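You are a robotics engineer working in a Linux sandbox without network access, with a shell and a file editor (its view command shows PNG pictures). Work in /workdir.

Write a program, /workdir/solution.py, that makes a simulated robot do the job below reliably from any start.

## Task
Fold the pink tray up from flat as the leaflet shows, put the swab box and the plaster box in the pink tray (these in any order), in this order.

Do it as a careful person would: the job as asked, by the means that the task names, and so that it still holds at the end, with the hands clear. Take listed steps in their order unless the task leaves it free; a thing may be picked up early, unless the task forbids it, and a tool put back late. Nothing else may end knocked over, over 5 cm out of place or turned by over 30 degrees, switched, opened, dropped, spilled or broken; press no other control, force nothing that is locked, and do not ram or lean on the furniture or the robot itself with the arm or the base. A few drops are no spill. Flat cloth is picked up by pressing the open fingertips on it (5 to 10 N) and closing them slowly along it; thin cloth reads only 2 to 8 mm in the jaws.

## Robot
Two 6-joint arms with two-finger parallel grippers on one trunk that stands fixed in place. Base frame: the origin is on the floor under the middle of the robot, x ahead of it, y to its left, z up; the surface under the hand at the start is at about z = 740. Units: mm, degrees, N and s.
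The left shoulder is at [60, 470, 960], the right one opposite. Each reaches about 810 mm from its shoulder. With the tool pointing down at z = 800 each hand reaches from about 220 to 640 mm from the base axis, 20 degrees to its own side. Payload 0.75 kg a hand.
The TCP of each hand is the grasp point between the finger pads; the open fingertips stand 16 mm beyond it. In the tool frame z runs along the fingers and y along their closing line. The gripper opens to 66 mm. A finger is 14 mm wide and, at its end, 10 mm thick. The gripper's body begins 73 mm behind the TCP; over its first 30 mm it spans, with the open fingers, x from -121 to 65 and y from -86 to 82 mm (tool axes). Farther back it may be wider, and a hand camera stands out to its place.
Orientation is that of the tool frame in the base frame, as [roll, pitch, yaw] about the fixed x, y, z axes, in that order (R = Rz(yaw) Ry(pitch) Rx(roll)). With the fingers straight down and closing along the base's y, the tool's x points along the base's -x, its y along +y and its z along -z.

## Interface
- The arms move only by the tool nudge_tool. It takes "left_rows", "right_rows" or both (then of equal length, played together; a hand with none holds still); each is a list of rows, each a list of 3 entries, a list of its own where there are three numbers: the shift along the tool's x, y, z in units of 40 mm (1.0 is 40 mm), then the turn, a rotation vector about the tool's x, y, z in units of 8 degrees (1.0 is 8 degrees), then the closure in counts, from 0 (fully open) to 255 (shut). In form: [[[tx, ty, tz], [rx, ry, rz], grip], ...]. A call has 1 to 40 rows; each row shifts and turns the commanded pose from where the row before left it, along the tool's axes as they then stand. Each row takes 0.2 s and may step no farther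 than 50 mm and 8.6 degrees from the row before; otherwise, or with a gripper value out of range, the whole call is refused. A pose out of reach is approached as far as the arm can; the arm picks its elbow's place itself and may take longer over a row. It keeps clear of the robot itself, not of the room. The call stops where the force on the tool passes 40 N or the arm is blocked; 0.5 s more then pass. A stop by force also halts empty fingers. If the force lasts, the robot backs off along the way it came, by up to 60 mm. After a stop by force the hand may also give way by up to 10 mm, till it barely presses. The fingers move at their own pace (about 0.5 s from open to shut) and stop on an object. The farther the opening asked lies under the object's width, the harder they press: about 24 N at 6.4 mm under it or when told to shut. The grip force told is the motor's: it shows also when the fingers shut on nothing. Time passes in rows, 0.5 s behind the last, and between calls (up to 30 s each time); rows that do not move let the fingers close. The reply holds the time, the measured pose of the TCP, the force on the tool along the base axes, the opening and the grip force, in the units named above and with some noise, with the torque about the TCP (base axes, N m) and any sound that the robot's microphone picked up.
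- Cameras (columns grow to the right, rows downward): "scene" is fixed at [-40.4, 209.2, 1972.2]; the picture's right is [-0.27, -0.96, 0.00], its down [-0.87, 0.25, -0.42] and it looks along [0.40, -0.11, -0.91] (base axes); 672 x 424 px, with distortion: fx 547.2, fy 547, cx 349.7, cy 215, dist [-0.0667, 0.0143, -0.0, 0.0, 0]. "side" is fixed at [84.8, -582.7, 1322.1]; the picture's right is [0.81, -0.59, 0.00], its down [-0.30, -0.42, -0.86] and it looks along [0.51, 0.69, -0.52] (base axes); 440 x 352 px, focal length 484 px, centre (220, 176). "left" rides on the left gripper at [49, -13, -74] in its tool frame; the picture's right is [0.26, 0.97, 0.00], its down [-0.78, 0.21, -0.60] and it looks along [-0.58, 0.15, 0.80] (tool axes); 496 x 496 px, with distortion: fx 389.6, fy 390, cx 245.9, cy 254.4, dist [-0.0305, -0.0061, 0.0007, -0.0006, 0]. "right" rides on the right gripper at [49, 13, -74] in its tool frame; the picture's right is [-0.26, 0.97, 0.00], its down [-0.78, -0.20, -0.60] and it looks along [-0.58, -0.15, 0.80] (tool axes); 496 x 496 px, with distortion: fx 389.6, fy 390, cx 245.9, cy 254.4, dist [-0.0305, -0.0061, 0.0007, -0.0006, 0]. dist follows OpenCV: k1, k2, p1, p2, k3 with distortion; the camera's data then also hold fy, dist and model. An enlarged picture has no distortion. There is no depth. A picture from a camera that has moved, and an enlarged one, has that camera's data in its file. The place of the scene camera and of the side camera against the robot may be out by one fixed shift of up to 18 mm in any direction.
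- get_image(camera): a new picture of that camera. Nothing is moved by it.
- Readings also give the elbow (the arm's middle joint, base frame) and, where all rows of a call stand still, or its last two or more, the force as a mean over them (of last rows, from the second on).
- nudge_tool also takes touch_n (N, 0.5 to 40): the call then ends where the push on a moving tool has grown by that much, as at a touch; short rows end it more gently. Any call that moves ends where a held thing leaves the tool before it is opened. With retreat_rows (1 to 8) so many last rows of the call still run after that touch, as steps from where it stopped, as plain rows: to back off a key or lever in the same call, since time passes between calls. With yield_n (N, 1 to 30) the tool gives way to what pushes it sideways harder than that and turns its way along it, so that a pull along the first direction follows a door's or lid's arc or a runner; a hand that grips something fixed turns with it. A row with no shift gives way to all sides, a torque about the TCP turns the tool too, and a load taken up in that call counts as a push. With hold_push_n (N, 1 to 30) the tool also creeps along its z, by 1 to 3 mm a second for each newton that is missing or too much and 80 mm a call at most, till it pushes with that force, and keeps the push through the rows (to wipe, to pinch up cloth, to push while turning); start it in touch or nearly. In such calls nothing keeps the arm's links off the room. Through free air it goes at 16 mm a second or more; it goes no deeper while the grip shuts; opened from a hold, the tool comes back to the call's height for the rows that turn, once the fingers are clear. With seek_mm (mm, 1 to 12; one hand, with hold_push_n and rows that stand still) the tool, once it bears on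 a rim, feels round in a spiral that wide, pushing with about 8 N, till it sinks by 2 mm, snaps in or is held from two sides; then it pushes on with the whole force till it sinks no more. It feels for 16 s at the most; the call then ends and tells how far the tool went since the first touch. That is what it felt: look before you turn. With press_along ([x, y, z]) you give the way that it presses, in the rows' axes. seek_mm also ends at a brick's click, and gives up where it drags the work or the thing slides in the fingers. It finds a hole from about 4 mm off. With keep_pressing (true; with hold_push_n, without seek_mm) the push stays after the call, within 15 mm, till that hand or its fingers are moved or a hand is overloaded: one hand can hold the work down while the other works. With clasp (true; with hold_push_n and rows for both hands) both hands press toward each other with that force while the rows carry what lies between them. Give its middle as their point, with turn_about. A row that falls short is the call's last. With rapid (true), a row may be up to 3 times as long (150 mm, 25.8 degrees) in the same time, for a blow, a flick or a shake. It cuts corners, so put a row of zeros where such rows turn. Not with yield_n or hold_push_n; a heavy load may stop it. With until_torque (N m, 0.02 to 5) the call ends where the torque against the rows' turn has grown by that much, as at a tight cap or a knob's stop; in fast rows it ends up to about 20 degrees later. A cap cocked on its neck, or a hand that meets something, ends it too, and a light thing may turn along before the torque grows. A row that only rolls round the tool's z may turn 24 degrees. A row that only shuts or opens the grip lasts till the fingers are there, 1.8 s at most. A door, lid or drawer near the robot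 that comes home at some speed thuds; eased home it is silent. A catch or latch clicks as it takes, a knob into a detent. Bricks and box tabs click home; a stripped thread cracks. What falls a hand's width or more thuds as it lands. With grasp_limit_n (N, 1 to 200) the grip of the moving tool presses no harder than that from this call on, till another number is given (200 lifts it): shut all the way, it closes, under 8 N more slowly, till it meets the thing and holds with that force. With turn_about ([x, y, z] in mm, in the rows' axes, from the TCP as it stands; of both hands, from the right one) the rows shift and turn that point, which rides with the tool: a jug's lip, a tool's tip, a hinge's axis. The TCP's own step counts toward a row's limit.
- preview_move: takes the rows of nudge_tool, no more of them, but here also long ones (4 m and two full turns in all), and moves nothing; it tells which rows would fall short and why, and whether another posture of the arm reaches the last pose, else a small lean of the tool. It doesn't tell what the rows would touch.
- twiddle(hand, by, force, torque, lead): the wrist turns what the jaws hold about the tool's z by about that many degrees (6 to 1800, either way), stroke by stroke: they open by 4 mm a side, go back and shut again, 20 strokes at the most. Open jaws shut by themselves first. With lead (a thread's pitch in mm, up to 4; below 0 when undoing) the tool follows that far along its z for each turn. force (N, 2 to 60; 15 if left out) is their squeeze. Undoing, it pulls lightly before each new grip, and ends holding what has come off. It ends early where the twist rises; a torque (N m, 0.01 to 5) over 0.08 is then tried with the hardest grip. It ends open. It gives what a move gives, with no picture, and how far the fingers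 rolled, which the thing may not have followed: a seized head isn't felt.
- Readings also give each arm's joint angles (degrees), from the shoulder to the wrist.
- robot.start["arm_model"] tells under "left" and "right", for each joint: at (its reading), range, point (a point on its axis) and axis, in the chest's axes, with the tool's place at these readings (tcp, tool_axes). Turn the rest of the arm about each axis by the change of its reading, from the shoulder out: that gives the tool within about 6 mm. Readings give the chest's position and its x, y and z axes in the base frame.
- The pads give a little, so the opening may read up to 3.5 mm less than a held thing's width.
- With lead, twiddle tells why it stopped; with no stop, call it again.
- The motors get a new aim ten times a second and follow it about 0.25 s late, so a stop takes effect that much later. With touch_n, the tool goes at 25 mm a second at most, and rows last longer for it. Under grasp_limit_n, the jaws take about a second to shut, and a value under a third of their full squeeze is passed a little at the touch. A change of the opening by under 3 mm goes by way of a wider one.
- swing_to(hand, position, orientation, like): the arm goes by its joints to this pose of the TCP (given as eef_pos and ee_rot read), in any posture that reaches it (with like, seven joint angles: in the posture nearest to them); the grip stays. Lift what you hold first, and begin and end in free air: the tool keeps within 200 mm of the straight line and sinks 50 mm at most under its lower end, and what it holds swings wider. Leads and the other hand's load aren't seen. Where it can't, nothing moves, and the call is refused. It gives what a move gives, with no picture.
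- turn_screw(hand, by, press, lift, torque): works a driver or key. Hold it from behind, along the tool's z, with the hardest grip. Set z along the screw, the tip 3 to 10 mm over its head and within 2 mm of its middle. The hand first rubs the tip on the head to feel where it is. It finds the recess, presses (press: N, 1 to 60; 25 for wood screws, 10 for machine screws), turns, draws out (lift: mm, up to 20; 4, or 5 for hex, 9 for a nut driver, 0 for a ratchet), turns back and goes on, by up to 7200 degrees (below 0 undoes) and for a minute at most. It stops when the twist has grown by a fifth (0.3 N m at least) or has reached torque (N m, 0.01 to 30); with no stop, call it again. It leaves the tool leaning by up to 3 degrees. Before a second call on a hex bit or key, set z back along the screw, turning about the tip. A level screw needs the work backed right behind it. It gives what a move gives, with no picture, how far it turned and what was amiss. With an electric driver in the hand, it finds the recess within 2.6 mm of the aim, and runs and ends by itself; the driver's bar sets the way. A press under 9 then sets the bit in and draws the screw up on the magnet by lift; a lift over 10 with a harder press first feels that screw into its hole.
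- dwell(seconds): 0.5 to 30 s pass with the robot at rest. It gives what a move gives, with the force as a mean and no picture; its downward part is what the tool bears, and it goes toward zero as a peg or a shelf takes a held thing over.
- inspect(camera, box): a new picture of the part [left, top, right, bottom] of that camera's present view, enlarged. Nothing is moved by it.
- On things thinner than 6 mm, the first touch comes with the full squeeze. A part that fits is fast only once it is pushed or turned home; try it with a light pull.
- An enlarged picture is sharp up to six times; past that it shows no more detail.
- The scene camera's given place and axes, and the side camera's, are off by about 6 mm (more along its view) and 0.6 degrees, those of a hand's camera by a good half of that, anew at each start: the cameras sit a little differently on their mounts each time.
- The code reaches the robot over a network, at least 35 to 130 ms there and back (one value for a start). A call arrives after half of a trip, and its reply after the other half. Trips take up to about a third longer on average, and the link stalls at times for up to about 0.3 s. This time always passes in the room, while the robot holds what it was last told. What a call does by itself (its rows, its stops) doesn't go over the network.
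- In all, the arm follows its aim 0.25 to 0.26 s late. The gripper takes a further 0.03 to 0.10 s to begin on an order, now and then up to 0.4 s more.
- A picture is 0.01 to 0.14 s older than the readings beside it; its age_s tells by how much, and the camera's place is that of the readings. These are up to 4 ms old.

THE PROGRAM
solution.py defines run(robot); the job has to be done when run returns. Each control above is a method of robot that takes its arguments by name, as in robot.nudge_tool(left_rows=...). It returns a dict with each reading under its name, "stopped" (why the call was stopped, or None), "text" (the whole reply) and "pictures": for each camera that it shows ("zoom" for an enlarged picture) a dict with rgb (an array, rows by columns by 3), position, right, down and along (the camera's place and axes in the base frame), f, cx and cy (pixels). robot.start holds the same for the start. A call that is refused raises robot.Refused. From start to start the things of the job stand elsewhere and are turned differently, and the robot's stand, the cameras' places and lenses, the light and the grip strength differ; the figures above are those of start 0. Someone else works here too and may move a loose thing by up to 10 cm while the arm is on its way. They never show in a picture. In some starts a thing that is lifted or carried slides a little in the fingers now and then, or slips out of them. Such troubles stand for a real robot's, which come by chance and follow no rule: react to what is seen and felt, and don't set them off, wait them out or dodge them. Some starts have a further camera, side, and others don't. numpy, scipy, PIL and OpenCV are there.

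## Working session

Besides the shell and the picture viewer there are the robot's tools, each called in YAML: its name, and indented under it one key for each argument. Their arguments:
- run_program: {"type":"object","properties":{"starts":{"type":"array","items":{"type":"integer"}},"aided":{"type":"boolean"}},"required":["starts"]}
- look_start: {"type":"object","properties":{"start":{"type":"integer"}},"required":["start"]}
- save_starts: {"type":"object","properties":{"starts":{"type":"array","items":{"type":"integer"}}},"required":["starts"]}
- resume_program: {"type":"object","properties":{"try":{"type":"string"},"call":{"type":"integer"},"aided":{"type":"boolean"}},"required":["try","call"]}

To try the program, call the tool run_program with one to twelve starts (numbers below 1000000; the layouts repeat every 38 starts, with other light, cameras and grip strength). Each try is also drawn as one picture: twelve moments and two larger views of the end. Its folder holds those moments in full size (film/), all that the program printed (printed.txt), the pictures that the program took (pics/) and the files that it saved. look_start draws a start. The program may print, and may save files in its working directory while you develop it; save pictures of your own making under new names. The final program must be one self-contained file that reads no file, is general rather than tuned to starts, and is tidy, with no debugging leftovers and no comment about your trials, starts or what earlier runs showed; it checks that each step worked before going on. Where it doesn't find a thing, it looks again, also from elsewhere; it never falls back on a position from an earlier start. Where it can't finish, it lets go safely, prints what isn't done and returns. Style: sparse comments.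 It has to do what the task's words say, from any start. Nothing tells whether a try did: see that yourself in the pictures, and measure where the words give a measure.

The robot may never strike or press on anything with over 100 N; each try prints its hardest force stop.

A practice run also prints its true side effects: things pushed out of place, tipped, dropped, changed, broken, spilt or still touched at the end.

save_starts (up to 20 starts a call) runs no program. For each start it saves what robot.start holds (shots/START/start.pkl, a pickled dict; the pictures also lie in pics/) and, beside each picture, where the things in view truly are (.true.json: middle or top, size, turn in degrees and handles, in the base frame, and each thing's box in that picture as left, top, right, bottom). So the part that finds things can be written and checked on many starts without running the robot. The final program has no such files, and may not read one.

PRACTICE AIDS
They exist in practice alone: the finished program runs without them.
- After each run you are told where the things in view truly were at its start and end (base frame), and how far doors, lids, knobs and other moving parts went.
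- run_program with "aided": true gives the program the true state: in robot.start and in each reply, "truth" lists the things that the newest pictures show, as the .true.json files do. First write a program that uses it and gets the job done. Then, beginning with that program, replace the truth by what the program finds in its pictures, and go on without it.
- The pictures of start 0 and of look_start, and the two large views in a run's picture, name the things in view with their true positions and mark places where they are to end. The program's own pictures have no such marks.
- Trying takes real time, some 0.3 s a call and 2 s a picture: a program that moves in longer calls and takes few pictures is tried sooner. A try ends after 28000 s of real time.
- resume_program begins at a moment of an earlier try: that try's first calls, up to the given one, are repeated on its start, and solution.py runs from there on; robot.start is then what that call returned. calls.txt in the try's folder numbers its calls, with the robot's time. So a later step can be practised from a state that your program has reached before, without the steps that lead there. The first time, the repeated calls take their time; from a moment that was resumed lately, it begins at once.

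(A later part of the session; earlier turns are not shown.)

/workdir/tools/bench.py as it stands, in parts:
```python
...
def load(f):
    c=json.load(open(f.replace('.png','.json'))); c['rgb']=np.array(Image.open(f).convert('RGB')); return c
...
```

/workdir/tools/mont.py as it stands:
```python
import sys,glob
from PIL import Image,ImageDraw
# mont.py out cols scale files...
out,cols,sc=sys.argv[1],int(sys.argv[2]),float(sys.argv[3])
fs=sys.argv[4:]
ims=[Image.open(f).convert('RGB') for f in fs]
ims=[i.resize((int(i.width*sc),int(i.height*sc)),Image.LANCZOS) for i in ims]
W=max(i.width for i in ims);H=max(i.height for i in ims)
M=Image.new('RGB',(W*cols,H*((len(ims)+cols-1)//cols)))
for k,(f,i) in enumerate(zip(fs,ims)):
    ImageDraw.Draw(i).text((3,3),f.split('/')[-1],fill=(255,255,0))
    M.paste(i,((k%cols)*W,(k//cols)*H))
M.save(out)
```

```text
truly, at the start (base frame, mm): pink tray middle [367.0, -139.0, 741.0], turned -104.0 degrees; swab box middle [483.0, 199.0, 758.0], turned -98.0 degrees; pink tray inside top [371.0, -140.0, 742.0], turned -104.0 degrees; plaster box middle [552.0, -85.0, 758.0], turned -21.0 degrees; pink tray left inner wall middle [406.0, 22.0, 741.0], turned to 0.0 degrees (shut 90.0, open 0.0); pink tray right back ear middle [421.0, -270.0, 741.0], turned to 0.0 degrees (shut 90.0, open 0.0); pink tray right outer wall middle [340.0, -250.0, 741.0], turned to 0.0 degrees (shut 90.0, open 0.0); pink tray left front ear middle [313.0, -7.0, 741.0], turned to 0.0 degrees (shut 90.0, open 0.0); pink tray left wall top middle [400.0, -2.0, 741.0], turned to 0.0 degrees (shut 90.0, open 0.0); pink tray right wall top middle [334.0, -275.0, 741.0], turned to 0.0 degrees (shut 90.0, open 0.0); pink tray back wall middle [449.0, -159.0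, 741.0], turned to -0.0 degrees (shut 90.0, open 0.0); pink tray left outer wall middle [394.0, -27.0, 741.0], turned to 0.0 degrees (shut 90.0, open 0.0); pink tray right inner wall middle [328.0, -300.0, 741.0], turned to 0.0 degrees (shut 90.0, open 0.0); pink tray right front ear middle [259.0, -231.0, 741.0], turned to 0.0 degrees (shut 90.0, open 0.0); pink tray front wall middle [285.0, -119.0, 741.0], turned to 0.0 degrees (shut 90.0, open 0.0); black travel pack middle [427.0, -420.0, 776.0], turned 94.0 degrees
truly, at the end (base frame, mm): pink tray middle [405.0, -53.0, 741.0], turned -88.0 degrees; swab box middle [404.0, -15.0, 760.0], turned 92.0 degrees; pink tray inside top [409.0, -53.0, 742.0], turned -88.0 degrees; plaster box middle [412.0, -91.0, 760.0], turned -87.0 degrees; figure seven tile middle [287.0, 419.0, 776.0], turned -90.0 degrees; figure two tile middle [287.0, 352.0, 776.0], turned -90.0 degrees; figure zero tile middle [287.0, 487.0, 776.0], turned -90.0 degrees; yellow lane ticket middle [287.0, -502.0, 766.0], turned -90.0 degrees; black travel pack middle [427.0, -420.0, 776.0], turned 94.0 degrees; sale burst middle [480.0, 325.0, 812.0], turned -90.0 degrees; black lane ticket middle [287.0, -577.0, 766.0], turned -90.0 degrees; figure rail middle [392.0, 520.0, 759.0], turned -88.0 degrees; yellow travel pack middle [422.0, -535.0, 776.0], turned -85.0 degrees; white travel pack middle [532.0, -420.0, 776.0], turned -87.0 degrees; sign foot middle [507.0, 520.0, 754.0], turned -90.0 degrees; blue travel pack middle [527.0, -535.0, 776.0], turned -94.0 degrees
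truly, parts that move: pink tray left inner wall turns from 90 (shut) to 0 (open) degrees: 0 at the start, -0.2 to 108.2 on the way, 92.6 at the end; pink tray right back ear turns from 90 (shut) to 0 (open) degrees: 0 at the start, -73.4 to 168.2 on the way, 89.5 at the end; pink tray right outer wall turns from 90 (shut) to 0 (open) degrees: 0 at the start, 0 to 90.6 on the way, 89.4 at the end; pink tray left front ear turns from 90 (shut) to 0 (open) degrees: 0 at the start, -74.6 to 167.6 on the way, 89.5 at the end; pink tray left wall top turns from 90 (shut) to 0 (open) degrees: 0 at the start, 0 to 103.3 on the way, 87.8 at the end; pink tray right wall top turns from 90 (shut) to 0 (open) degrees: 0 at the start, -0.1 to 104.7 on the way, 87.4 at the end; pink tray back wall turns from 90 (shut) to 0 (open) degrees: -0 at the start, -0 to 162.5 on the way, 88.1 at the end; pink tray left outer wall turns from 90 (shut) to 0 (open) degrees: 0 at the start, 0 to 90.5 on the way, 89.4 at the end
The tray is folded and holds both boxes.

start 1081: the program ran to its end; ended at 907 s after 353 calls; force stops 0; side effects: none; picture: runs/072_start1081/film.png
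truly, at the start (base frame, mm): pink tray middle [338.0, 67.0, 741.0], turned -93.0 degrees; swab box middle [541.0, 120.0, 758.0], turned -21.0 degrees; pink tray inside top [342.0, 67.0, 742.0], turned -93.0 degrees; plaster box middle [519.0, -92.0, 758.0], turned -67.0 degrees; pink tray right wall top middle [330.0, -73.0, 741.0], turned to 0.0 degrees (shut 90.0, open 0.0); pink tray right inner wall middle [329.0, -99.0, 741.0], turned to 0.0 degrees (shut 90.0, open 0.0); pink tray right outer wall middle [331.0, -48.0, 741.0], turned to 0.0 degrees (shut 90.0, open 0.0); pink tray right back ear middle [414.0, -53.0, 741.0], turned to 0.0 degrees (shut 90.0, open 0.0); pink tray left inner wall middle [347.0, 232.0, 741.0], turned to 0.0 degrees (shut 90.0, open 0.0); pink tray left wall top middle [345.0, 207.0, 741.0], turned to 0.0 degrees (shut 90.0, open 0.0); pink tray left back ear middle [427.0, 177.0, 741.0], turned to 0.0 degrees (shut 90.0, open 0.0); pink tray right front ear middle [248.0, -44.0, 741.0], turned to 0.0 degrees (shut 90.0, open 0.0); pink tray left outer wall middle [344.0, 181.0, 741.0], turned to 0.0 degrees (shut 90.0, open 0.0); black travel pack middle [427.0, -270.0, 776.0], turned 94.0 degrees; pink tray back wall middle [422.0, 62.0, 741.0], turned to -0.0 degrees (shut 90.0, open 0.0); pink tray left front ear middle [261.0, 186.0, 741.0], turned to 0.0 degrees (shut 90.0, open 0.0)
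truly, at the end (base frame, mm): pink tray middle [402.0, 76.0, 741.0], turned -92.0 degrees; swab box middle [404.0, 112.0, 760.0], turned -92.0 degrees; pink tray inside top [406.0, 76.0, 742.0], turned -92.0 degrees; plaster box middle [401.0, 37.0, 760.0], turned -91.0 degrees; black lane ticket middle [287.0, -428.0, 766.0], turned -90.0 degrees; yellow lane ticket middle [287.0, -353.0, 766.0], turned -90.0 degrees; figure two tile middle [287.0, 502.0, 776.0], turned -90.0 degrees; yellow travel pack middle [422.0, -385.0, 776.0], turned -85.0 degrees; figure seven tile middle [287.0, 569.0, 776.0], turned -90.0 degrees; sale burst middle [480.0, 475.0, 812.0], turned -90.0 degrees; black travel pack middle [427.0, -270.0, 776.0], turned 94.0 degrees; figure zero tile middle [287.0, 637.0, 776.0], turned -90.0 degrees; pink tray left front ear middle [369.0, 166.0, 764.0], turned to 89.5 degrees (shut 90.0, open 0.0); blue travel pack middle [527.0, -385.0, 776.0], turned -94.0 degrees; pink tray left wall top middle [405.0, 165.0, 788.0], turned to 87.0 degrees (shut 90.0, open 0.0); pink tray left outer wall middle [405.0, 167.0, 765.0], turned to 89.4 degrees (shut 90.0, open 0.0)
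truly, parts that move: pink tray right wall top turns from 90 (shut) to 0 (open) degrees: 0 at the start, 0 to 103.8 on the way, 89.3 at the end; pink tray right inner wall turns from 90 (shut) to 0 (open) degrees: 0 at the start, -0.1 to 99.5 on the way, 90.8 at the end; pink tray right outer wall turns from 90 (shut) to 0 (open) degrees: 0 at the start, 0 to 90.6 on the way, 89.4 at the end; pink tray right back ear turns from 90 (shut) to 0 (open) degrees: 0 at the start, -72.9 to 172 on the way, 89.5 at the end; pink tray left inner wall turns from 90 (shut) to 0 (open) degrees: 0 at the start, -1.4 to 107.2 on the way, 92.6 at the end; pink tray left wall top turns from 90 (shut) to 0 (open) degrees: 0 at the start, 0 to 104.5 on the way, 87 at the end; pink tray left back ear turns from 90 (shut) to 0 (open) degrees: 0 at the start, -72.9 to 170.4 on the way, 89.5 at the end; pink tray right front ear turns from 90 (shut) to 0 (open) degrees: 0 at the start, -74.8 to 163.9 on the way, 89.5 at the end
The tray is folded and holds both boxes.

start 1082: the program ran to its end; ended at 945 s after 336 calls; force stops 0; side effects: none; picture: runs/072_start1082/film.png
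truly, at the start (base frame, mm): pink tray middle [387.0, 134.0, 741.0], turned -71.0 degrees; swab box middle [544.0, 174.0, 758.0], turned -35.0 degrees; pink tray inside top [390.0, 135.0, 742.0], turned -71.0 degrees; plaster box middle [548.0, -107.0, 758.0], turned 131.0 degrees; sale burst middle [480.0, 425.0, 812.0], turned -90.0 degrees; pink tray left back ear middle [428.0, 270.0, 741.0], turned to 0.0 degrees (shut 90.0, open 0.0); pink tray left outer wall middle [349.0, 242.0, 741.0], turned to 0.0 degrees (shut 90.0, open 0.0); pink tray left wall top middle [341.0, 266.0, 741.0], turned to 0.0 degrees (shut 90.0, open 0.0); pink tray left inner wall middle [333.0, 290.0, 741.0], turned to 0.0 degrees (shut 90.0, open 0.0); pink tray back wall middle [467.0, 161.0, 741.0], turned to -0.0 degrees (shut 90.0, open 0.0); pink tray left front ear middle [271.0, 215.0, 741.0], turned to 0.0 degrees (shut 90.0, open 0.0); pink tray front wall middle [307.0, 106.0, 741.0], turned to 0.0 degrees (shut 90.0, open 0.0); figure two tile middle [287.0, 452.0, 776.0], turned -90.0 degrees; pink tray right front ear middle [346.0, -2.0, 741.0], turned to 0.0 degrees (shut 90.0, open 0.0); pink tray right back ear middle [503.0, 52.0, 741.0], turned to 0.0 degrees (shut 90.0, open 0.0); pink tray right outer wall middle [424.0, 26.0, 741.0], turned to 0.0 degrees (shut 90.0, open 0.0)
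truly, at the end (base frame, mm): pink tray middle [404.0, 64.0, 741.0], turned -90.0 degrees; swab box middle [403.0, 103.0, 760.0], turned 90.0 degrees; pink tray inside top [408.0, 64.0, 742.0], turned -90.0 degrees; plaster box middle [407.0, 29.0, 760.0], turned 91.0 degrees; yellow lane ticket middle [287.0, -402.0, 766.0], turned -90.0 degrees; figure two tile middle [287.0, 452.0, 776.0], turned -90.0 degrees; black lane ticket middle [287.0, -478.0, 766.0], turned -90.0 degrees; figure seven tile middle [287.0, 519.0, 776.0], turned -90.0 degrees; yellow travel pack middle [422.0, -435.0, 776.0], turned -85.0 degrees; black travel pack middle [427.0, -320.0, 776.0], turned 94.0 degrees; sale burst middle [480.0, 425.0, 812.0], turned -90.0 degrees; figure zero tile middle [287.0, 587.0, 776.0], turned -90.0 degrees; blue travel pack middle [527.0, -435.0, 776.0], turned -94.0 degrees; figure rail middle [392.0, 620.0, 759.0], turned -88.0 degrees; white travel pack middle [532.0, -320.0, 776.0], turned -87.0 degrees; pink tray left front ear middle [368.0, 153.0, 764.0], turned to 89.5 degrees (shut 90.0, open 0.0)
truly, parts that move: pink tray left back ear turns from 90 (shut) to 0 (open) degrees: 0 at the start, -72.7 to 172 on the way, 89.5 at the end; pink tray left outer wall turns from 90 (shut) to 0 (open) degrees: 0 at the start, 0 to 90.6 on the way, 89.4 at the end; pink tray left wall top turns from 90 (shut) to 0 (open) degrees: 0 at the start, 0 to 104.1 on the way, 88 at the end; pink tray left inner wall turns from 90 (shut) to 0 (open) degrees: 0 at the start, -1.6 to 108.1 on the way, 91.5 at the end; pink tray back wall turns from 90 (shut) to 0 (open) degrees: -0 at the start, -0 to 162.2 on the way, 88 at the end; pink tray left front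 ear turns from 90 (shut) to 0 (open) degrees: 0 at the start, -74.8 to 165.2 on the way, 89.5 at the end; pink tray front wall turns from 90 (shut) to 0 (open) degrees: 0 at the start, 0 to 163.2 on the way, 87.6 at the end; pink tray right front ear turns from 90 (shut) to 0 (open) degrees: 0 at the start, -74.8 to 165.2 on the way, 89.5 at the end
The tray is folded and holds both boxes.
```

```bash
cd /workdir; python tools/mont.py view/m.png 4 0.7 $(for s in 1065 1066 1069 1070 1071 1072 1074 1076 1077 1079 1081 1082; do ls runs/072_start$s/pics/*_zoom.png | tail -1; done); grep -c . runs/072_start1069/calls.txt; grep -v "nudge_tool$\|inspect$\|get_image$" runs/072_start1069/calls.txt | head; grep -l "drag: a move" runs/0[67]*/log.txt runs/07*/printed.txt
```

```text
369
runs/060_start10/log.txt
runs/063_start20/log.txt
runs/064_start145/log.txt
runs/072_start1066/printed.txt
runs/072_start1069/printed.txt
```

View /workdir/view/m.png

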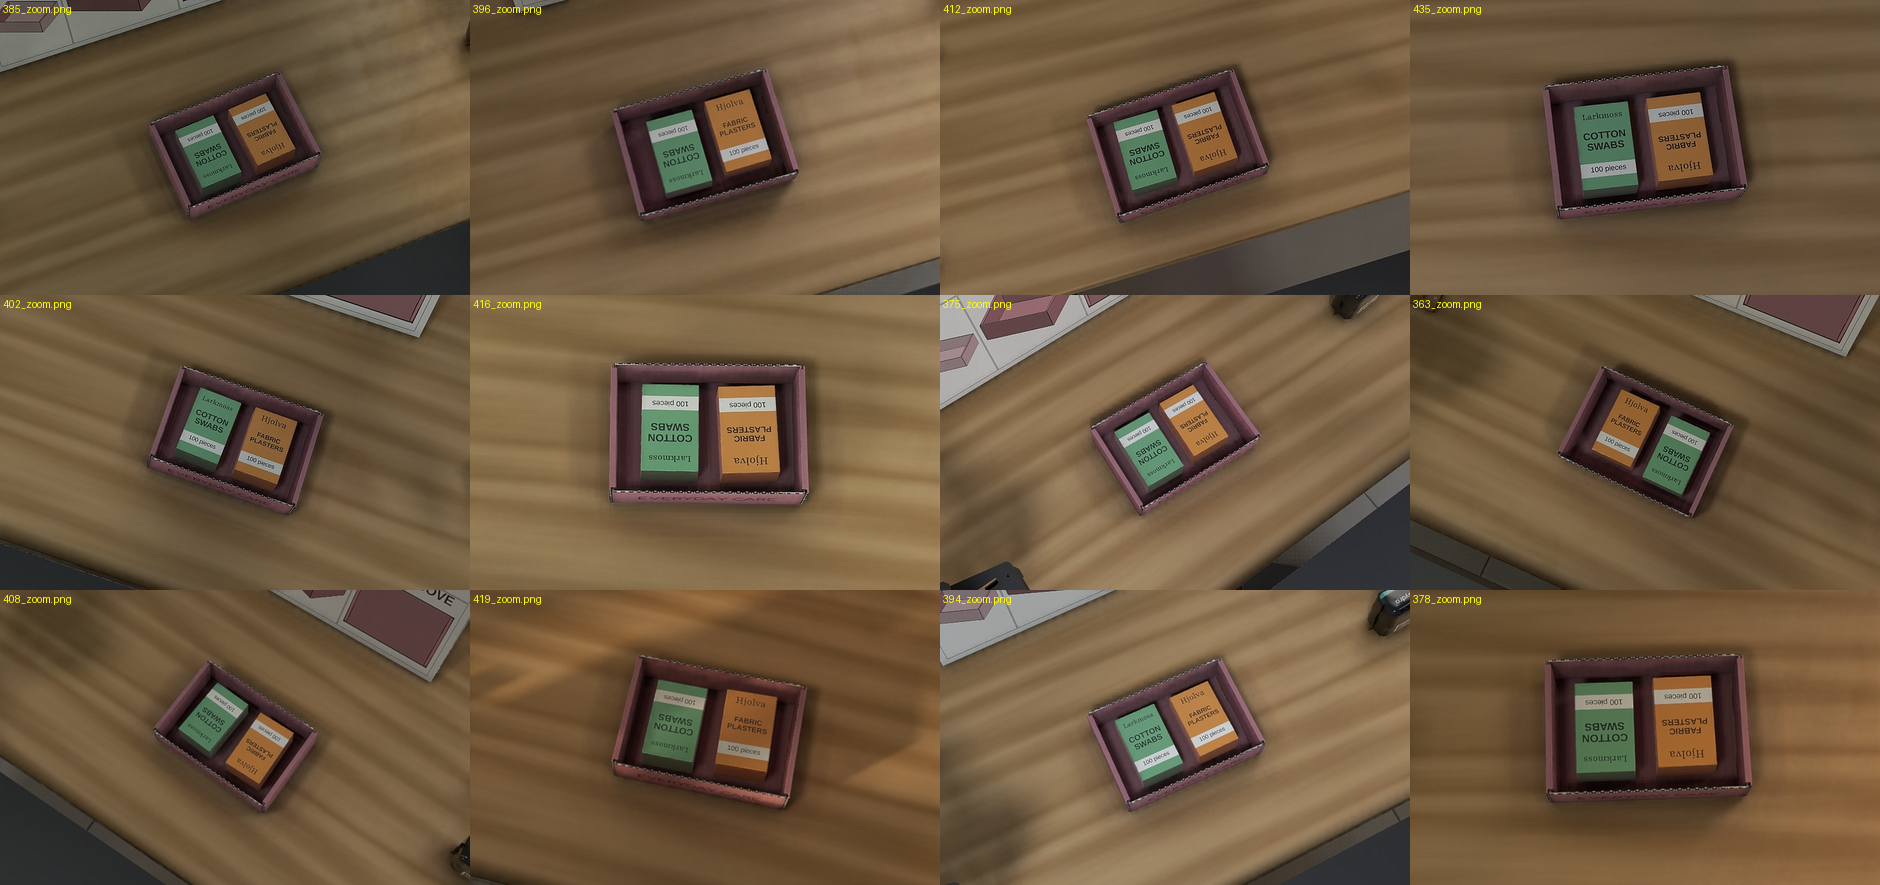

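View /workdir/runs/072_start1069/film.png

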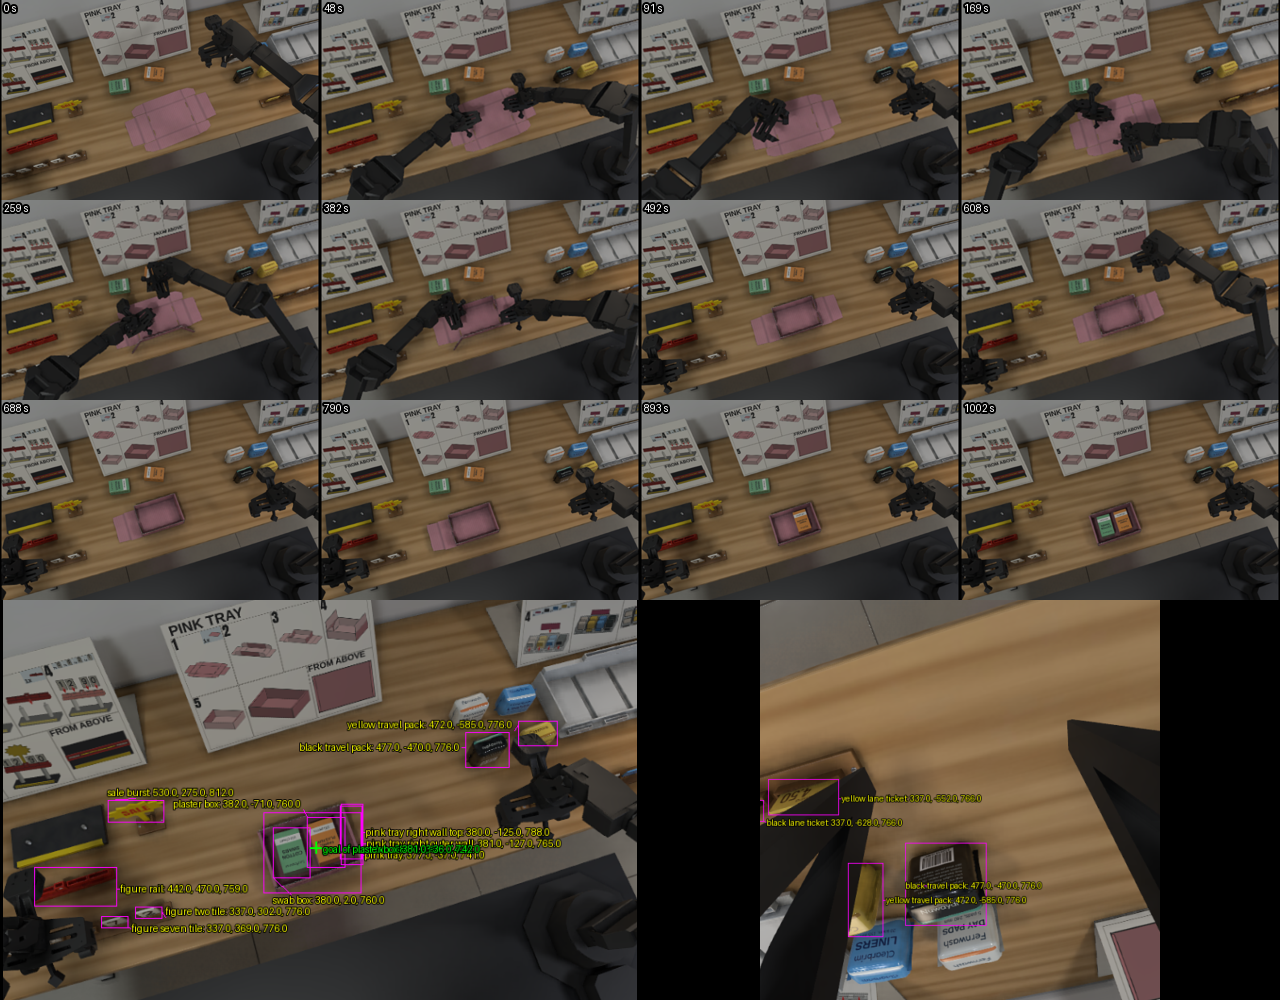

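```bash
cd /workdir && for r in 063_start20 064_start145; do echo == $r; grep -B6 -A3 "drag: a move" runs/$r/log.txt | cut -c1-170; done; n=$(grep -B3 "drag: a move" runs/064_start145/log.txt | grep -o "TEXT [0-9]*" | tail -1 | cut -d' ' -f2); awk -v n=$n '$1>n-16 && $1<=n+1' runs/064_start145/calls.log | cut -c1-140; n=$(grep -B3 "drag: a move" runs/063_start20/log.txt | grep -o "TEXT [0-9]*" | tail -1 | cut -d' ' -f2); awk -v n=$n '$1>n-12 && $1<=n+1' runs/063_start20/calls.log | cut -c1-140; awk '{print $1,$2,$4}' runs/072_start1069/calls.txt | sed -n 20,130p | tr '\n' ';' | sed 's/nudge_tool/n/g; s/get_image/g/g; s/inspect/i/g'
```

```text
== 063_start20
    see [411 59 -92] d[-1.3 -4.4 0.1] true[84 85 -35 85 89 89 0 0 0 0 0 0]  m0.99 
337-345 t1019 fold_ear left -1 170  FW^88 LFE^172
    see [414 63 -92] d[-0.7 -4.3 0.1] true[74 85 94 85 89 89 0 0 0 0 0 0]  m0.99 
  TEXT 354 stopped in row 2 (right hand): the force on the tool passed its limit at 40 N (the readings are from after the stop); the commanded pose is now the measured on
  TEXT 357 stopped in row 2 (left hand): the force on the tool passed its limit at 40 N (the readings are from after the stop); the commanded pose is now the measured one
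  TEXT 359 stopped in row 2 (left hand): the force on the tool passed its limit at 40 N (the readings are from after the stop); the commanded pose is now the measured one
drag: a move was cut short (stopped in row 2 (left hand): the force on the tool passed its limit at 40 N (the readings are from after the stop); the commanded pose is now
347-362 t1058 drag [377 26 -90] FAILED 
    see [391 39 -94] d[-0.8 -3.9 0.3] true[75 85 92 83 88 88 1 -0 -0 0 0 -0] 1:+2 m0.99 
    see [391 38 -94] d[-0.8 -4.7 0.2] true[75 85 92 83 88 88 1 -0 -0 0 0 -0]  m0.99 
== 064_start145
    see [420 82 -96] d[2.3 -3.2 0.7] true[86 86 88 87 88 87 52 29 79 0 0 0] 4:-16 7:+9 8:-11 m0.97 
367-388 t1088 close_flap left  LFE^101 LBE^100 LOW^91 LWT^56 LIW^127
    see [423 83 -96] d[1.7 -3.0 0.9] true[84 84 88 87 88 87 53 29 79 0 0 -0] 4:-25 7:+10 8:-10 m0.97 
  TEXT 399 stopped in row 2 (right hand): the force on the tool passed its limit at 40 N (the readings are from after the stop); the commanded pose is now the measured on
  TEXT 402 stopped in row 2 (right hand): the force on the tool passed its limit at 40 N (the readings are from after the stop); the commanded pose is now the measured on
  TEXT 404 stopped in row 2 (left hand): the force on the tool passed its limit at 40 N (the readings are from after the stop); the commanded pose is now the measured one
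drag: a move was cut short (stopped in row 2 (left hand): the force on the tool passed its limit at 40 N (the readings are from after the stop); the commanded pose is now
393-407 t1132 drag [384 63 -90] FAILED LIW^88
    see [414 82 -97] d[5.5 -3.6 -0.7] true[85 85 88 81 88 82 42 30 78 0 -0 -0] 0:-10 1:+4 4:-20 6:-7 7:+19 m0.97 
    boxes [601 86 52 54 86 36] m0.95 d[-2 2 1] z758 t0 [600 -107 -92 54 86 36] m0.95 d[-2 1 2] z758 t0
  TEXT 416 stopped in row 2 (right hand): the force on the tool passed its limit at 40 N (the readings are from after the stop); the commanded pose is now the measured on
  TEXT 419 stopped in row 1 (right hand): the force on the tool passed its limit at 40 N (the readings are from after the stop); the commanded pose is now the measured on
  TEXT 421 stopped in row 2 (left hand): the force on the tool passed its limit at 40 N (the readings are from after the stop); the commanded pose is now the measured one
drag: a move was cut short (stopped in row 2 (left hand): the force on the tool passed its limit at 40 N (the readings are from after the stop); the commanded pose is now
411-424 t1162 drag [384 63 -90] FAILED 
    see [389 70 -95] d[3.3 -3.0 0.3] true[85 85 88 81 88 82 42 30 78 1 -0 -0] 0:-2 1:+3 4:-10 6:-5 7:+15 8:-10 m0.97 
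    see [389 70 -95] d[3.0 -3.0 0.3] true[85 85 88 81 88 82 42 30 78 1 -0 -0] 1:+2 4:-5 6:-5 7:+17 8:-10 m0.97 
406 let_go:828 r[60 -7 81] e[2 2 -10] F[-0 -0 2] w0 | [408 86 -96] [85 85 88 81 88 82 42 30 78 0 -0 -0]
407 park:605 l[-303 -171 170] e[-3 1 0] F[0 -1 1] w0 r[491 -83 168] e[-4 2 -2] F[1 -3 1] w0 | [408 86 -96] [85 85 88 81 88 82 42 30 78 0 -0 
412 drag:872 l[-49 8 7] e[-4 1 -4] F[-0 0 -2] w0 r[43 11 9] e[-1 6 -3] F[-0 -0 -2] w0 | [408 87 -96] [85 85 88 81 88 82 37 31 84 0 -0 -0]
413 press:839 l[-49 8 6] e[-4 1 -1] F[4 3 -15] w0 r[43 11 6] e[-0 6 -2] F[-2 -0 -11] w0 | [408 87 -96] [85 85 88 81 88 82 36 31 86 0 -0 -0]
414 slide:861 l[-49 8 5] e[-1 1 -0] F[3 4 -19] w0 r[43 11 6] e[-1 1 0] F[-7 5 -12] w0 | [408 87 -96] [85 85 88 81 88 82 35 31 86 0 -0 -0]
415 slide:861 l[-48 8 6] e[-2 3 0] F[3 -0 -11] w0 r[43 11 6] e[-2 2 0] F[3 -2 -9] w0 | [408 87 -96] [85 85 88 81 88 82 35 31 86 0 -0 -0]
416 slide:861 l[-47 7 7] e[0 0 0] F[1 2 -4] w0 r[44 11 8] e[0 0 0] F[-1 1 -4] w0 | [408 86 -96] [85 85 88 81 88 82 36 31 84 1 -0 -0]
417 slide:861 l[-47 5 6] e[-5 8 0] F[6 -6 -18] w0 r[50 7 7] e[-1 3 1] F[9 -7 -4] w0 | [406 85 -96] [85 85 88 81 88 82 34 31 86 1 -0 -0]
418 slide:861 l[-40 -6 7] e[-4 5 1] F[2 -6 -7] w0 r[54 2 8] e[0 2 1] F[3 -5 -6] w0 | [398 81 -95] [85 85 88 81 88 82 37 31 83 1 -0 -0]
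419 slide:861 l[-39 -7 7] e[0 0 0] F[1 2 -3] w0 r[54 1 8] e[0 0 0] F[1 -0 -3] w0 | [397 81 -95] [85 85 88 81 88 82 38 31 83 1 -0 -0]
420 slide:861 l[-37 -10 6] e[-6 7 -0] F[5 -6 -17] w0 r[58 -1 7] e[-1 4 0] F[8 -6 -6] w0 | [394 79 -95] [85 85 88 81 88 82 37 32 84 1 -0 -0]
421 slide:861 l[-31 -19 7] e[0 0 0] F[0 2 -2] w0 r[64 -8 7] e[0 0 0] F[1 -2 -4] w0 | [387 75 -95] [85 85 88 81 88 82 39 31 81 1 -0 -0]
422 let_go:828 l[-32 -20 87] e[-2 -1 -3] F[-1 1 3] w0 | [387 75 -95] [85 85 88 81 88 82 42 30 78 1 -0 -0]
348 drag:840 l[-47 5 7] e[-2 -1 -5] F[1 2 -2] w0 r[44 7 8] e[0 1 -4] F[-2 0 -4] w0 | [416 67 -92] [74 85 94 85 89 89 0 0 0 0 0 0]
349 press:807 l[-45 6 5] e[-1 -1 -2] F[-1 -1 -10] w0 r[43 8 6] e[-0 2 -1] F[1 -2 -16] w0 | [416 68 -92] [74 85 94 85 89 89 0 0 0 0 0 0]
350 slide:829 l[-45 6 5] e[-1 1 -0] F[3 0 -13] w0 r[43 8 6] e[-1 1 0] F[-4 2 -12] w0 | [416 68 -92] [74 85 94 85 89 89 0 0 0 0 0 0]
351 slide:829 l[-45 6 5] e[-2 3 -0] F[7 -0 -14] w0 r[44 8 6] e[-2 2 0] F[3 -3 -7] w0 | [416 68 -92] [74 85 94 85 89 89 0 0 0 0 0 0]
352 slide:829 l[-42 4 6] e[-2 3 1] F[5 -2 -10] w0 r[48 4 7] e[-1 2 1] F[4 -3 -6] w0 | [413 65 -92] [74 85 93 85 89 89 0 -0 -0 0 0 0]
353 slide:829 l[-38 0 7] e[-2 4 2] F[-2 -4 -1] w0 r[50 4 7] e[-3 5 2] F[5 -3 -4] w0 | [413 64 -92] [74 85 93 85 89 89 0 0 -0 1 0 0]
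354 slide:829 l[-34 -3 7] e[0 0 0] F[-2 -1 -1] w0 r[53 -1 10] e[0 0 0] F[-4 3 -1] w0 | [409 57 -92] [74 85 93 85 89 88 0 0 -0 1 0 0]
355 slide:829 l[-32 -6 5] e[-4 6 0] F[2 -3 -12] w0 r[61 -5 7] e[-0 4 1] F[6 -5 -4] w0 | [405 53 -93] [74 85 92 84 89 88 1 0 -0 1 0 0]
356 slide:829 l[-29 -9 5] e[-7 10 0] F[6 -7 -17] w0 r[66 -9 6] e[-0 5 0] F[8 -7 -6] w0 | [403 51 -93] [74 85 92 84 89 88 1 0 -0 0 0 0]
357 slide:829 l[-20 -18 7] e[0 0 0] F[1 2 -3] w0 r[71 -15 6] e[0 0 0] F[-3 2 -7] w0 | [396 45 -93] [75 85 92 84 89 88 1 -0 -0 0 0 -0]
358 slide:829 l[-20 -18 5] e[-4 6 0] F[2 -6 -12] w0 r[72 -15 6] e[-1 4 0] F[4 -7 -14] w0 | [396 45 -93] [75 85 92 83 89 88 1 -0 -0 0 0 -0]
359 slide:829 l[-16 -22 6] e[0 0 0] F[0 -1 -7] w0 r[74 -19 11] e[0 0 0] F[-3 3 -0] w0 | [391 42 -94] [75 85 92 83 88 88 1 -0 -0 1 0 -0]
360 let_go:796 l[-21 -20 83] e[-5 2 -7] F[0 1 2] w0 | [392 43 -94] [75 85 92 83 88 88 1 -0 -0 0 0 -0]
20 39.1 i;21 40.8 g;22 41.4 i;23 42.1 i;24 47.9 n;25 49.3 n;26 50.8 n;27 51.8 n;28 53.0 n;29 54.0 n;30 55.1 n;31 56.1 n;32 57.2 n;33 58.2 n;34 59.2 n;35 60.3 n;36 61.3 n;37 62.4 n;38 63.4 n;39 64.5 n;40 65.5 n;41 66.5 n;42 67.6 n;43 68.6 n;44 69.7 n;45 75.8 n;46 75.9 i;47 76.3 g;48 76.9 i;49 77.6 i;50 82.9 n;51 83.1 g;52 85.7 n;53 85.8 g;54 87.8 n;55 87.9 g;56 90.9 n;57 91.0 g;58 93.5 n;59 93.6 g;60 95.8 n;61 95.9 g;62 104.9 n;63 107.1 n;64 107.2 g;65 113.0 n;66 113.2 i;67 119.5 n;68 119.6 g;69 122.2 n;70 122.4 g;71 124.4 n;72 124.5 g;73 127.5 n;74 127.6 g;75 129.8 n;76 129.9 g;77 132.1 n;78 132.2 g;79 141.1 n;80 143.3 n;81 143.4 g;82 149.5 n;83 149.6 i;84 159.7 n;85 164.8 n;86 167.7 n;87 169.3 n;88 176.2 n;89 178.7 n;90 184.4 n;91 184.5 g;92 187.3 n;93 187.4 i;94 188.5 g;95 196.9 n;96 201.8 n;97 204.4 n;98 206.1 n;99 212.2 n;100 216.7 n;101 219.1 n;102 227.6 n;103 227.8 g;104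 230.5 n;105 230.7 i;106 232.1 g;107 240.2 n;108 245.5 n;109 248.3 n;110 250.0 n;111 256.9 n;112 259.3 n;113 266.0 n;114 266.2 g;115 269.6 n;116 269.8 i;117 271.0 g;118 279.6 n;119 284.7 n;120 287.5 n;121 289.2 n;122 295.3 n;123 300.3 n;124 302.8 n;125 311.5 n;126 312.6 n;127 312.7 g;128 316.3 n;129 316.4 i;130 317.8 g;
```

```bash
cd /workdir && python - <<'E'
import json,glob
for f in sorted(glob.glob('/workdir/runs/072_start1077/pics/*_right.json')+glob.glob('/workdir/runs/072_start1077/pics/*_left.json'))[8:14]:
    d=json.load(open(f)); print(f.split('/')[-1],d['position'],d['along'])
E
awk '{print $1,$2,$4}' runs/072_start1077/calls.txt | sed -n 20,100p | tr '\n' ';' | sed 's/nudge_tool/n/g; s/get_image/g/g; s/inspect/i/g'; echo; ls runs/072_start1077/pics/*.png | sed -n 16,40p | xargs -n1 basename | tr '\n' ' '
```

```text
030_left.json [484.3, 202.9, 923.4] [0.6362, -0.2179, -0.7401]
046_left.json [507.3, 188.2, 921.1] [0.4123, -0.6186, -0.6688]
070_right.json [463.0, -149.1, 914.5] [0.6412, 0.2408, -0.7286]
116_left.json [328.3, 147.9, 987.3] [0.167, -0.5108, -0.8433]
118_left.json [293.5, 142.3, 935.5] [0.654, -0.3956, -0.6448]
121_left.json [305.2, 147.3, 963.4] [0.5777, -0.1792, -0.7964]
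20 36.9 i;21 38.4 g;22 38.9 i;23 39.5 i;24 47.2 n;25 47.3 g;26 49.7 n;27 51.1 n;28 52.4 n;29 56.0 n;30 60.9 n;31 61.0 i;32 61.3 g;33 61.8 i;34 62.4 i;35 71.9 n;36 78.1 n;37 78.1 g;38 80.5 n;39 81.8 n;40 83.2 n;41 84.2 n;42 85.2 n;43 86.1 n;44 87.1 n;45 88.0 n;46 89.0 n;47 89.9 n;48 90.9 n;49 98.3 n;50 98.4 i;51 98.7 g;52 99.2 i;53 99.8 i;54 109.7 n;55 115.6 n;56 115.7 g;57 118.0 n;58 119.4 n;59 120.4 n;60 121.3 n;61 122.3 n;62 123.2 n;63 124.2 n;64 125.2 n;65 126.1 n;66 127.1 n;67 128.0 n;68 129.0 n;69 136.6 n;70 136.7 i;71 137.0 g;72 137.5 i;73 138.1 i;74 143.6 n;75 144.9 n;76 146.3 n;77 147.3 n;78 148.2 n;79 149.2 n;80 150.2 n;81 151.1 n;82 152.1 n;83 153.0 n;84 154.0 n;85 154.9 n;86 155.9 n;87 156.9 n;88 157.8 n;89 158.8 n;90 165.0 n;91 165.1 i;92 165.4 g;93 165.9 i;94 166.5 i;95 170.7 n;96 170.7 g;97 173.2 n;98 173.2 g;99 175.3 n;100 175.4 g;
025_scene.png 026_zoom.png 027_zoom.png 030_left.png 038_zoom.png 039_scene.png 040_zoom.png 041_zoom.png 046_left.png 062_zoom.png 063_scene.png 064_zoom.png 065_zoom.png 070_right.png 087_zoom.png 088_scene.png 089_zoom.png 090_zoom.png 111_zoom.png 112_scene.png 113_zoom.png 114_zoom.png 116_left.png 118_left.png 121_left.png 
```

```bash
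cd /workdir && P=runs/072_start1077/pics; python tools/mont.py view/m.png 4 0.6 $P/026_zoom.png $P/030_left.png $P/040_zoom.png $P/046_left.png
```

```text
(no output)
```

View /workdir/view/m.png

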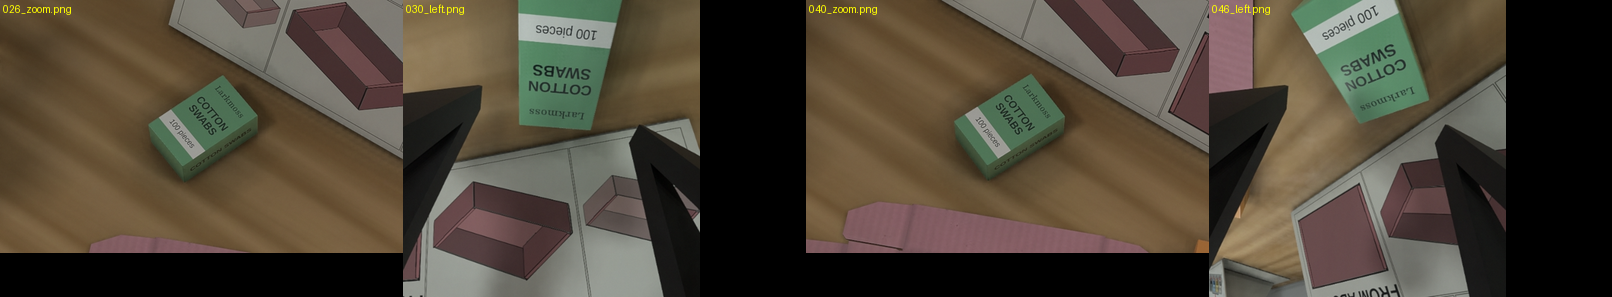

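run_program:
  starts: [1083,1085,1086,1088,1090,1091,1093,1094,1096,1097,1098,1099]

```text
start 1083: the program ran to its end; ended at 950 s after 373 calls; force stops 0; side effects: none; picture: runs/073_start1083/film.png
truly, at the start (base frame, mm): pink tray middle [335.0, 64.0, 741.0], turned -92.0 degrees; swab box middle [539.0, 120.0, 758.0], turned -162.0 degrees; pink tray inside top [339.0, 64.0, 742.0], turned -92.0 degrees; plaster box middle [538.0, -89.0, 758.0], turned -69.0 degrees; pink tray right inner wall middle [330.0, -102.0, 741.0], turned to 0.0 degrees (shut 90.0, open 0.0); pink tray right wall top middle [331.0, -76.0, 741.0], turned to 0.0 degrees (shut 90.0, open 0.0); sale burst middle [480.0, 425.0, 812.0], turned -90.0 degrees; pink tray right back ear middle [415.0, -54.0, 741.0], turned to 0.0 degrees (shut 90.0, open 0.0); black travel pack middle [427.0, -320.0, 776.0], turned 94.0 degrees; pink tray right outer wall middle [332.0, -51.0, 741.0], turned to 0.0 degrees (shut 90.0, open 0.0); pink tray right front ear middle [249.0, -49.0, 741.0], turned to 0.0 degrees (shut 90.0, open 0.0); pink tray left back ear middle [421.0, 176.0, 741.0], turned to 0.0 degrees (shut 90.0, open 0.0); pink tray left inner wall middle [340.0, 229.0, 741.0], turned to 0.0 degrees (shut 90.0, open 0.0); white travel pack middle [532.0, -320.0, 776.0], turned -87.0 degrees; pink tray left wall top middle [339.0, 204.0, 741.0], turned to 0.0 degrees (shut 90.0, open 0.0); pink tray left outer wall middle [338.0, 178.0, 741.0], turned to 0.0 degrees (shut 90.0, open 0.0)
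truly, at the end (base frame, mm): pink tray middle [421.0, 69.0, 741.0], turned -91.0 degrees; swab box middle [419.0, 107.0, 760.0], turned 88.0 degrees; pink tray inside top [425.0, 69.0, 742.0], turned -91.0 degrees; plaster box middle [420.0, 33.0, 760.0], turned -91.0 degrees; yellow lane ticket middle [287.0, -402.0, 766.0], turned -90.0 degrees; figure two tile middle [287.0, 452.0, 776.0], turned -90.0 degrees; black lane ticket middle [287.0, -478.0, 766.0], turned -90.0 degrees; figure seven tile middle [287.0, 519.0, 776.0], turned -90.0 degrees; yellow travel pack middle [422.0, -435.0, 776.0], turned -85.0 degrees; sale burst middle [480.0, 425.0, 812.0], turned -90.0 degrees; black travel pack middle [427.0, -320.0, 776.0], turned 94.0 degrees; figure zero tile middle [287.0, 587.0, 776.0], turned -90.0 degrees; blue travel pack middle [527.0, -435.0, 776.0], turned -94.0 degrees; pink tray left front ear middle [387.0, 158.0, 764.0], turned to 89.5 degrees (shut 90.0, open 0.0); white travel pack middle [532.0, -320.0, 776.0], turned -87.0 degrees; pink tray left wall top middle [422.0, 158.0, 788.0], turned to 88.5 degrees (shut 90.0, open 0.0)
truly, parts that move: pink tray right inner wall turns from 90 (shut) to 0 (open) degrees: 0 at the start, -0.3 to 108.3 on the way, 90.2 at the end; pink tray right wall top turns from 90 (shut) to 0 (open) degrees: 0 at the start, 0 to 103.8 on the way, 90.2 at the end; pink tray right back ear turns from 90 (shut) to 0 (open) degrees: 0 at the start, -74.2 to 166.9 on the way, 89.5 at the end; pink tray right outer wall turns from 90 (shut) to 0 (open) degrees: 0 at the start, 0 to 90.5 on the way, 89.4 at the end; pink tray right front ear turns from 90 (shut) to 0 (open) degrees: 0 at the start, -74.4 to 163.5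 on the way, 89.5 at the end; pink tray left back ear turns from 90 (shut) to 0 (open) degrees: 0 at the start, -74.2 to 171 on the way, 89.5 at the end; pink tray left inner wall turns from 90 (shut) to 0 (open) degrees: 0 at the start, -1.2 to 108 on the way, 90.9 at the end; pink tray left wall top turns from 90 (shut) to 0 (open) degrees: 0 at the start, 0 to 103.5 on the way, 88.5 at the end
The tray is folded and holds both boxes.

start 1085: the program ran to its end; ended at 951 s after 355 calls; force stops 0; side effects: none; picture: runs/073_start1085/film.png
truly, at the start (base frame, mm): pink tray middle [314.0, 29.0, 741.0], turned 85.0 degrees; swab box middle [542.0, -38.0, 758.0], turned 85.0 degrees; pink tray inside top [310.0, 30.0, 742.0], turned 85.0 degrees; plaster box middle [554.0, -221.0, 758.0], turned 5.0 degrees; pink tray right outer wall middle [325.0, 143.0, 741.0], turned to 0.0 degrees (shut 90.0, open 0.0); pink tray right wall top middle [327.0, 169.0, 741.0], turned to 0.0 degrees (shut 90.0, open 0.0); pink tray right inner wall middle [330.0, 194.0, 741.0], turned to 0.0 degrees (shut 90.0, open 0.0); pink tray right front ear middle [408.0, 136.0, 741.0], turned to 0.0 degrees (shut 90.0, open 0.0); pink tray right back ear middle [242.0, 152.0, 741.0], turned to 0.0 degrees (shut 90.0, open 0.0); pink tray front wall middle [398.0, 21.0, 741.0], turned to 0.0 degrees (shut 90.0, open 0.0); pink tray back wall middle [230.0, 37.0, 741.0], turned to -0.0 degrees (shut 90.0, open 0.0); sale burst middle [480.0, 325.0, 812.0], turned -90.0 degrees; pink tray left inner wall middle [298.0, -136.0, 741.0], turned to 0.0 degrees (shut 90.0, open 0.0); pink tray left wall top middle [301.0, -110.0, 741.0], turned to 0.0 degrees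 (shut 90.0, open 0.0); pink tray left front ear middle [386.0, -93.0, 741.0], turned to 0.0 degrees (shut 90.0, open 0.0); black travel pack middle [427.0, -420.0, 776.0], turned 94.0 degrees
truly, at the end (base frame, mm): pink tray middle [411.0, -35.0, 741.0], turned 91.0 degrees; swab box middle [410.0, 1.0, 760.0], turned 92.0 degrees; pink tray inside top [407.0, -35.0, 742.0], turned 91.0 degrees; plaster box middle [411.0, -72.0, 760.0], turned -89.0 degrees; figure seven tile middle [287.0, 419.0, 776.0], turned -90.0 degrees; figure two tile middle [287.0, 352.0, 776.0], turned -90.0 degrees; yellow lane ticket middle [287.0, -502.0, 766.0], turned -90.0 degrees; black travel pack middle [427.0, -420.0, 776.0], turned 94.0 degrees; sale burst middle [480.0, 325.0, 812.0], turned -90.0 degrees; figure rail middle [392.0, 520.0, 759.0], turned -88.0 degrees; black lane ticket middle [287.0, -577.0, 766.0], turned -90.0 degrees; yellow travel pack middle [422.0, -535.0, 776.0], turned -85.0 degrees; white travel pack middle [532.0, -420.0, 776.0], turned -87.0 degrees; sign foot middle [507.0, 520.0, 754.0], turned -90.0 degrees; blue travel pack middle [527.0, -535.0, 776.0], turned -94.0 degrees; pink tray left back ear middle [377.0, -124.0, 764.0], turned to 89.5 degrees (shut 90.0, open 0.0)
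truly, parts that move: pink tray right outer wall turns from 90 (shut) to 0 (open) degrees: 0 at the start, 0 to 90.5 on the way, 89.4 at the end; pink tray right wall top turns from 90 (shut) to 0 (open) degrees: 0 at the start, 0 to 103.5 on the way, 89.3 at the end; pink tray right inner wall turns from 90 (shut) to 0 (open) degrees: 0 at the start, -1.6 to 107.7 on the way, 91.1 at the end; pink tray right front ear turns from 90 (shut) to 0 (open) degrees: 0 at the start, -72.4 to 168.8 on the way, 89.5 at the end; pink tray right back ear turns from 90 (shut) to 0 (open) degrees: 0 at the start, -74.4 to 166.2 on the way, 89.5 at the end; pink tray front wall turns from 90 (shut) to 0 (open) degrees: 0 at the start, 0 to 162.1 on the way, 87.9 at the end; pink tray back wall turns from 90 (shut) to 0 (open) degrees: -0 at the start, -0 to 163 on the way, 87.5 at the end; pink tray left inner wall turns from 90 (shut) to 0 (open) degrees: 0 at the start, -0.3 to 107.1 on the way, 92 at the end
The tray is folded and holds both boxes.

start 1086: the program ran to its end; ended at 936 s after 348 calls; force stops 0; side effects: none; picture: runs/073_start1086/film.png
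truly, at the start (base frame, mm): pink tray middle [457.0, 3.0, 741.0], turned -103.0 degrees; swab box middle [582.0, 194.0, 759.0], turned -26.0 degrees; pink tray inside top [461.0, 2.0, 742.0], turned -103.0 degrees; plaster box middle [567.0, -179.0, 758.0], turned -13.0 degrees; sale burst middle [530.0, 375.0, 812.0], turned -90.0 degrees; pink tray left inner wall middle [493.0, 165.0, 741.0], turned to -0.0 degrees (shut 90.0, open 0.0); pink tray left front ear middle [401.0, 133.0, 741.0], turned to -0.0 degrees (shut 90.0, open 0.0); pink tray left wall top middle [488.0, 140.0, 741.0], turned to -0.0 degrees (shut 90.0, open 0.0); pink tray left outer wall middle [482.0, 115.0, 741.0], turned to 0.0 degrees (shut 90.0, open 0.0); pink tray right front ear middle [351.0, -91.0, 741.0], turned to -0.0 degrees (shut 90.0, open 0.0); figure two tile middle [337.0, 402.0, 776.0], turned -90.0 degrees; pink tray right wall top middle [427.0, -134.0, 741.0], turned to -0.0 degrees (shut 90.0, open 0.0); pink tray right inner wall middle [421.0, -159.0, 741.0], turned to -0.0 degrees (shut 90.0, open 0.0); pink tray right outer wall middle [432.0, -109.0, 741.0], turned to 0.0 degrees (shut 90.0, open 0.0); pink tray left back ear middle [563.0, 97.0, 741.0], turned to 0.0 degrees (shut 90.0, open 0.0); pink tray front wall middle [375.0, 21.0, 741.0], turned to -0.0 degrees (shut 90.0, open 0.0)
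truly, at the end (base frame, mm): pink tray middle [404.0, 42.0, 741.0], turned -93.0 degrees; swab box middle [406.0, 80.0, 760.0], turned -94.0 degrees; pink tray inside top [408.0, 42.0, 742.0], turned -93.0 degrees; plaster box middle [402.0, 4.0, 760.0], turned -93.0 degrees; figure two tile middle [337.0, 402.0, 776.0], turned -90.0 degrees; yellow lane ticket middle [337.0, -452.0, 766.0], turned -90.0 degrees; figure zero tile middle [337.0, 537.0, 776.0], turned -90.0 degrees; black lane ticket middle [337.0, -528.0, 766.0], turned -90.0 degrees; black travel pack middle [477.0, -370.0, 776.0], turned 94.0 degrees; yellow travel pack middle [472.0, -485.0, 776.0], turned -85.0 degrees; sale burst middle [530.0, 375.0, 812.0], turned -90.0 degrees; figure rail middle [442.0, 570.0, 759.0], turned -88.0 degrees; white travel pack middle [582.0, -370.0, 776.0], turned -87.0 degrees; blue travel pack middle [577.0, -485.0, 776.0], turned -94.0 degrees; pink tray left front ear middle [373.0, 133.0, 764.0], turned to 89.5 degrees (shut 90.0, open 0.0); pink tray left wall top middle [409.0, 131.0, 788.0], turned to 88.0 degrees (shut 90.0, open 0.0)
truly, parts that move: pink tray left inner wall turns from 90 (shut) to 0 (open) degrees: -0 at the start, -1.1 to 107.8 on the way, 91.7 at the end; pink tray left front ear turns from 90 (shut) to 0 (open) degrees: -0 at the start, -74.7 to 170.8 on the way, 89.5 at the end; pink tray left wall top turns from 90 (shut) to 0 (open) degrees: -0 at the start, -0 to 104.2 on the way, 88 at the end; pink tray left outer wall turns from 90 (shut) to 0 (open) degrees: 0 at the start, 0 to 90.6 on the way, 89.4 at the end; pink tray right front ear turns from 90 (shut) to 0 (open) degrees: -0 at the start, -74.7 to 162.8 on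 the way, 89.5 at the end; pink tray right wall top turns from 90 (shut) to 0 (open) degrees: -0 at the start, -0 to 102.7 on the way, 87.8 at the end; pink tray right inner wall turns from 90 (shut) to 0 (open) degrees: -0 at the start, -1.5 to 107.2 on the way, 92.7 at the end; pink tray right outer wall turns from 90 (shut) to 0 (open) degrees: 0 at the start, 0 to 90.5 on the way, 89.4 at the end
The tray is folded and holds both boxes.

start 1088: the program ran to its end; ended at 940 s after 331 calls; force stops 1, the hardest at 40 N; side effects: none; picture: runs/073_start1088/film.png
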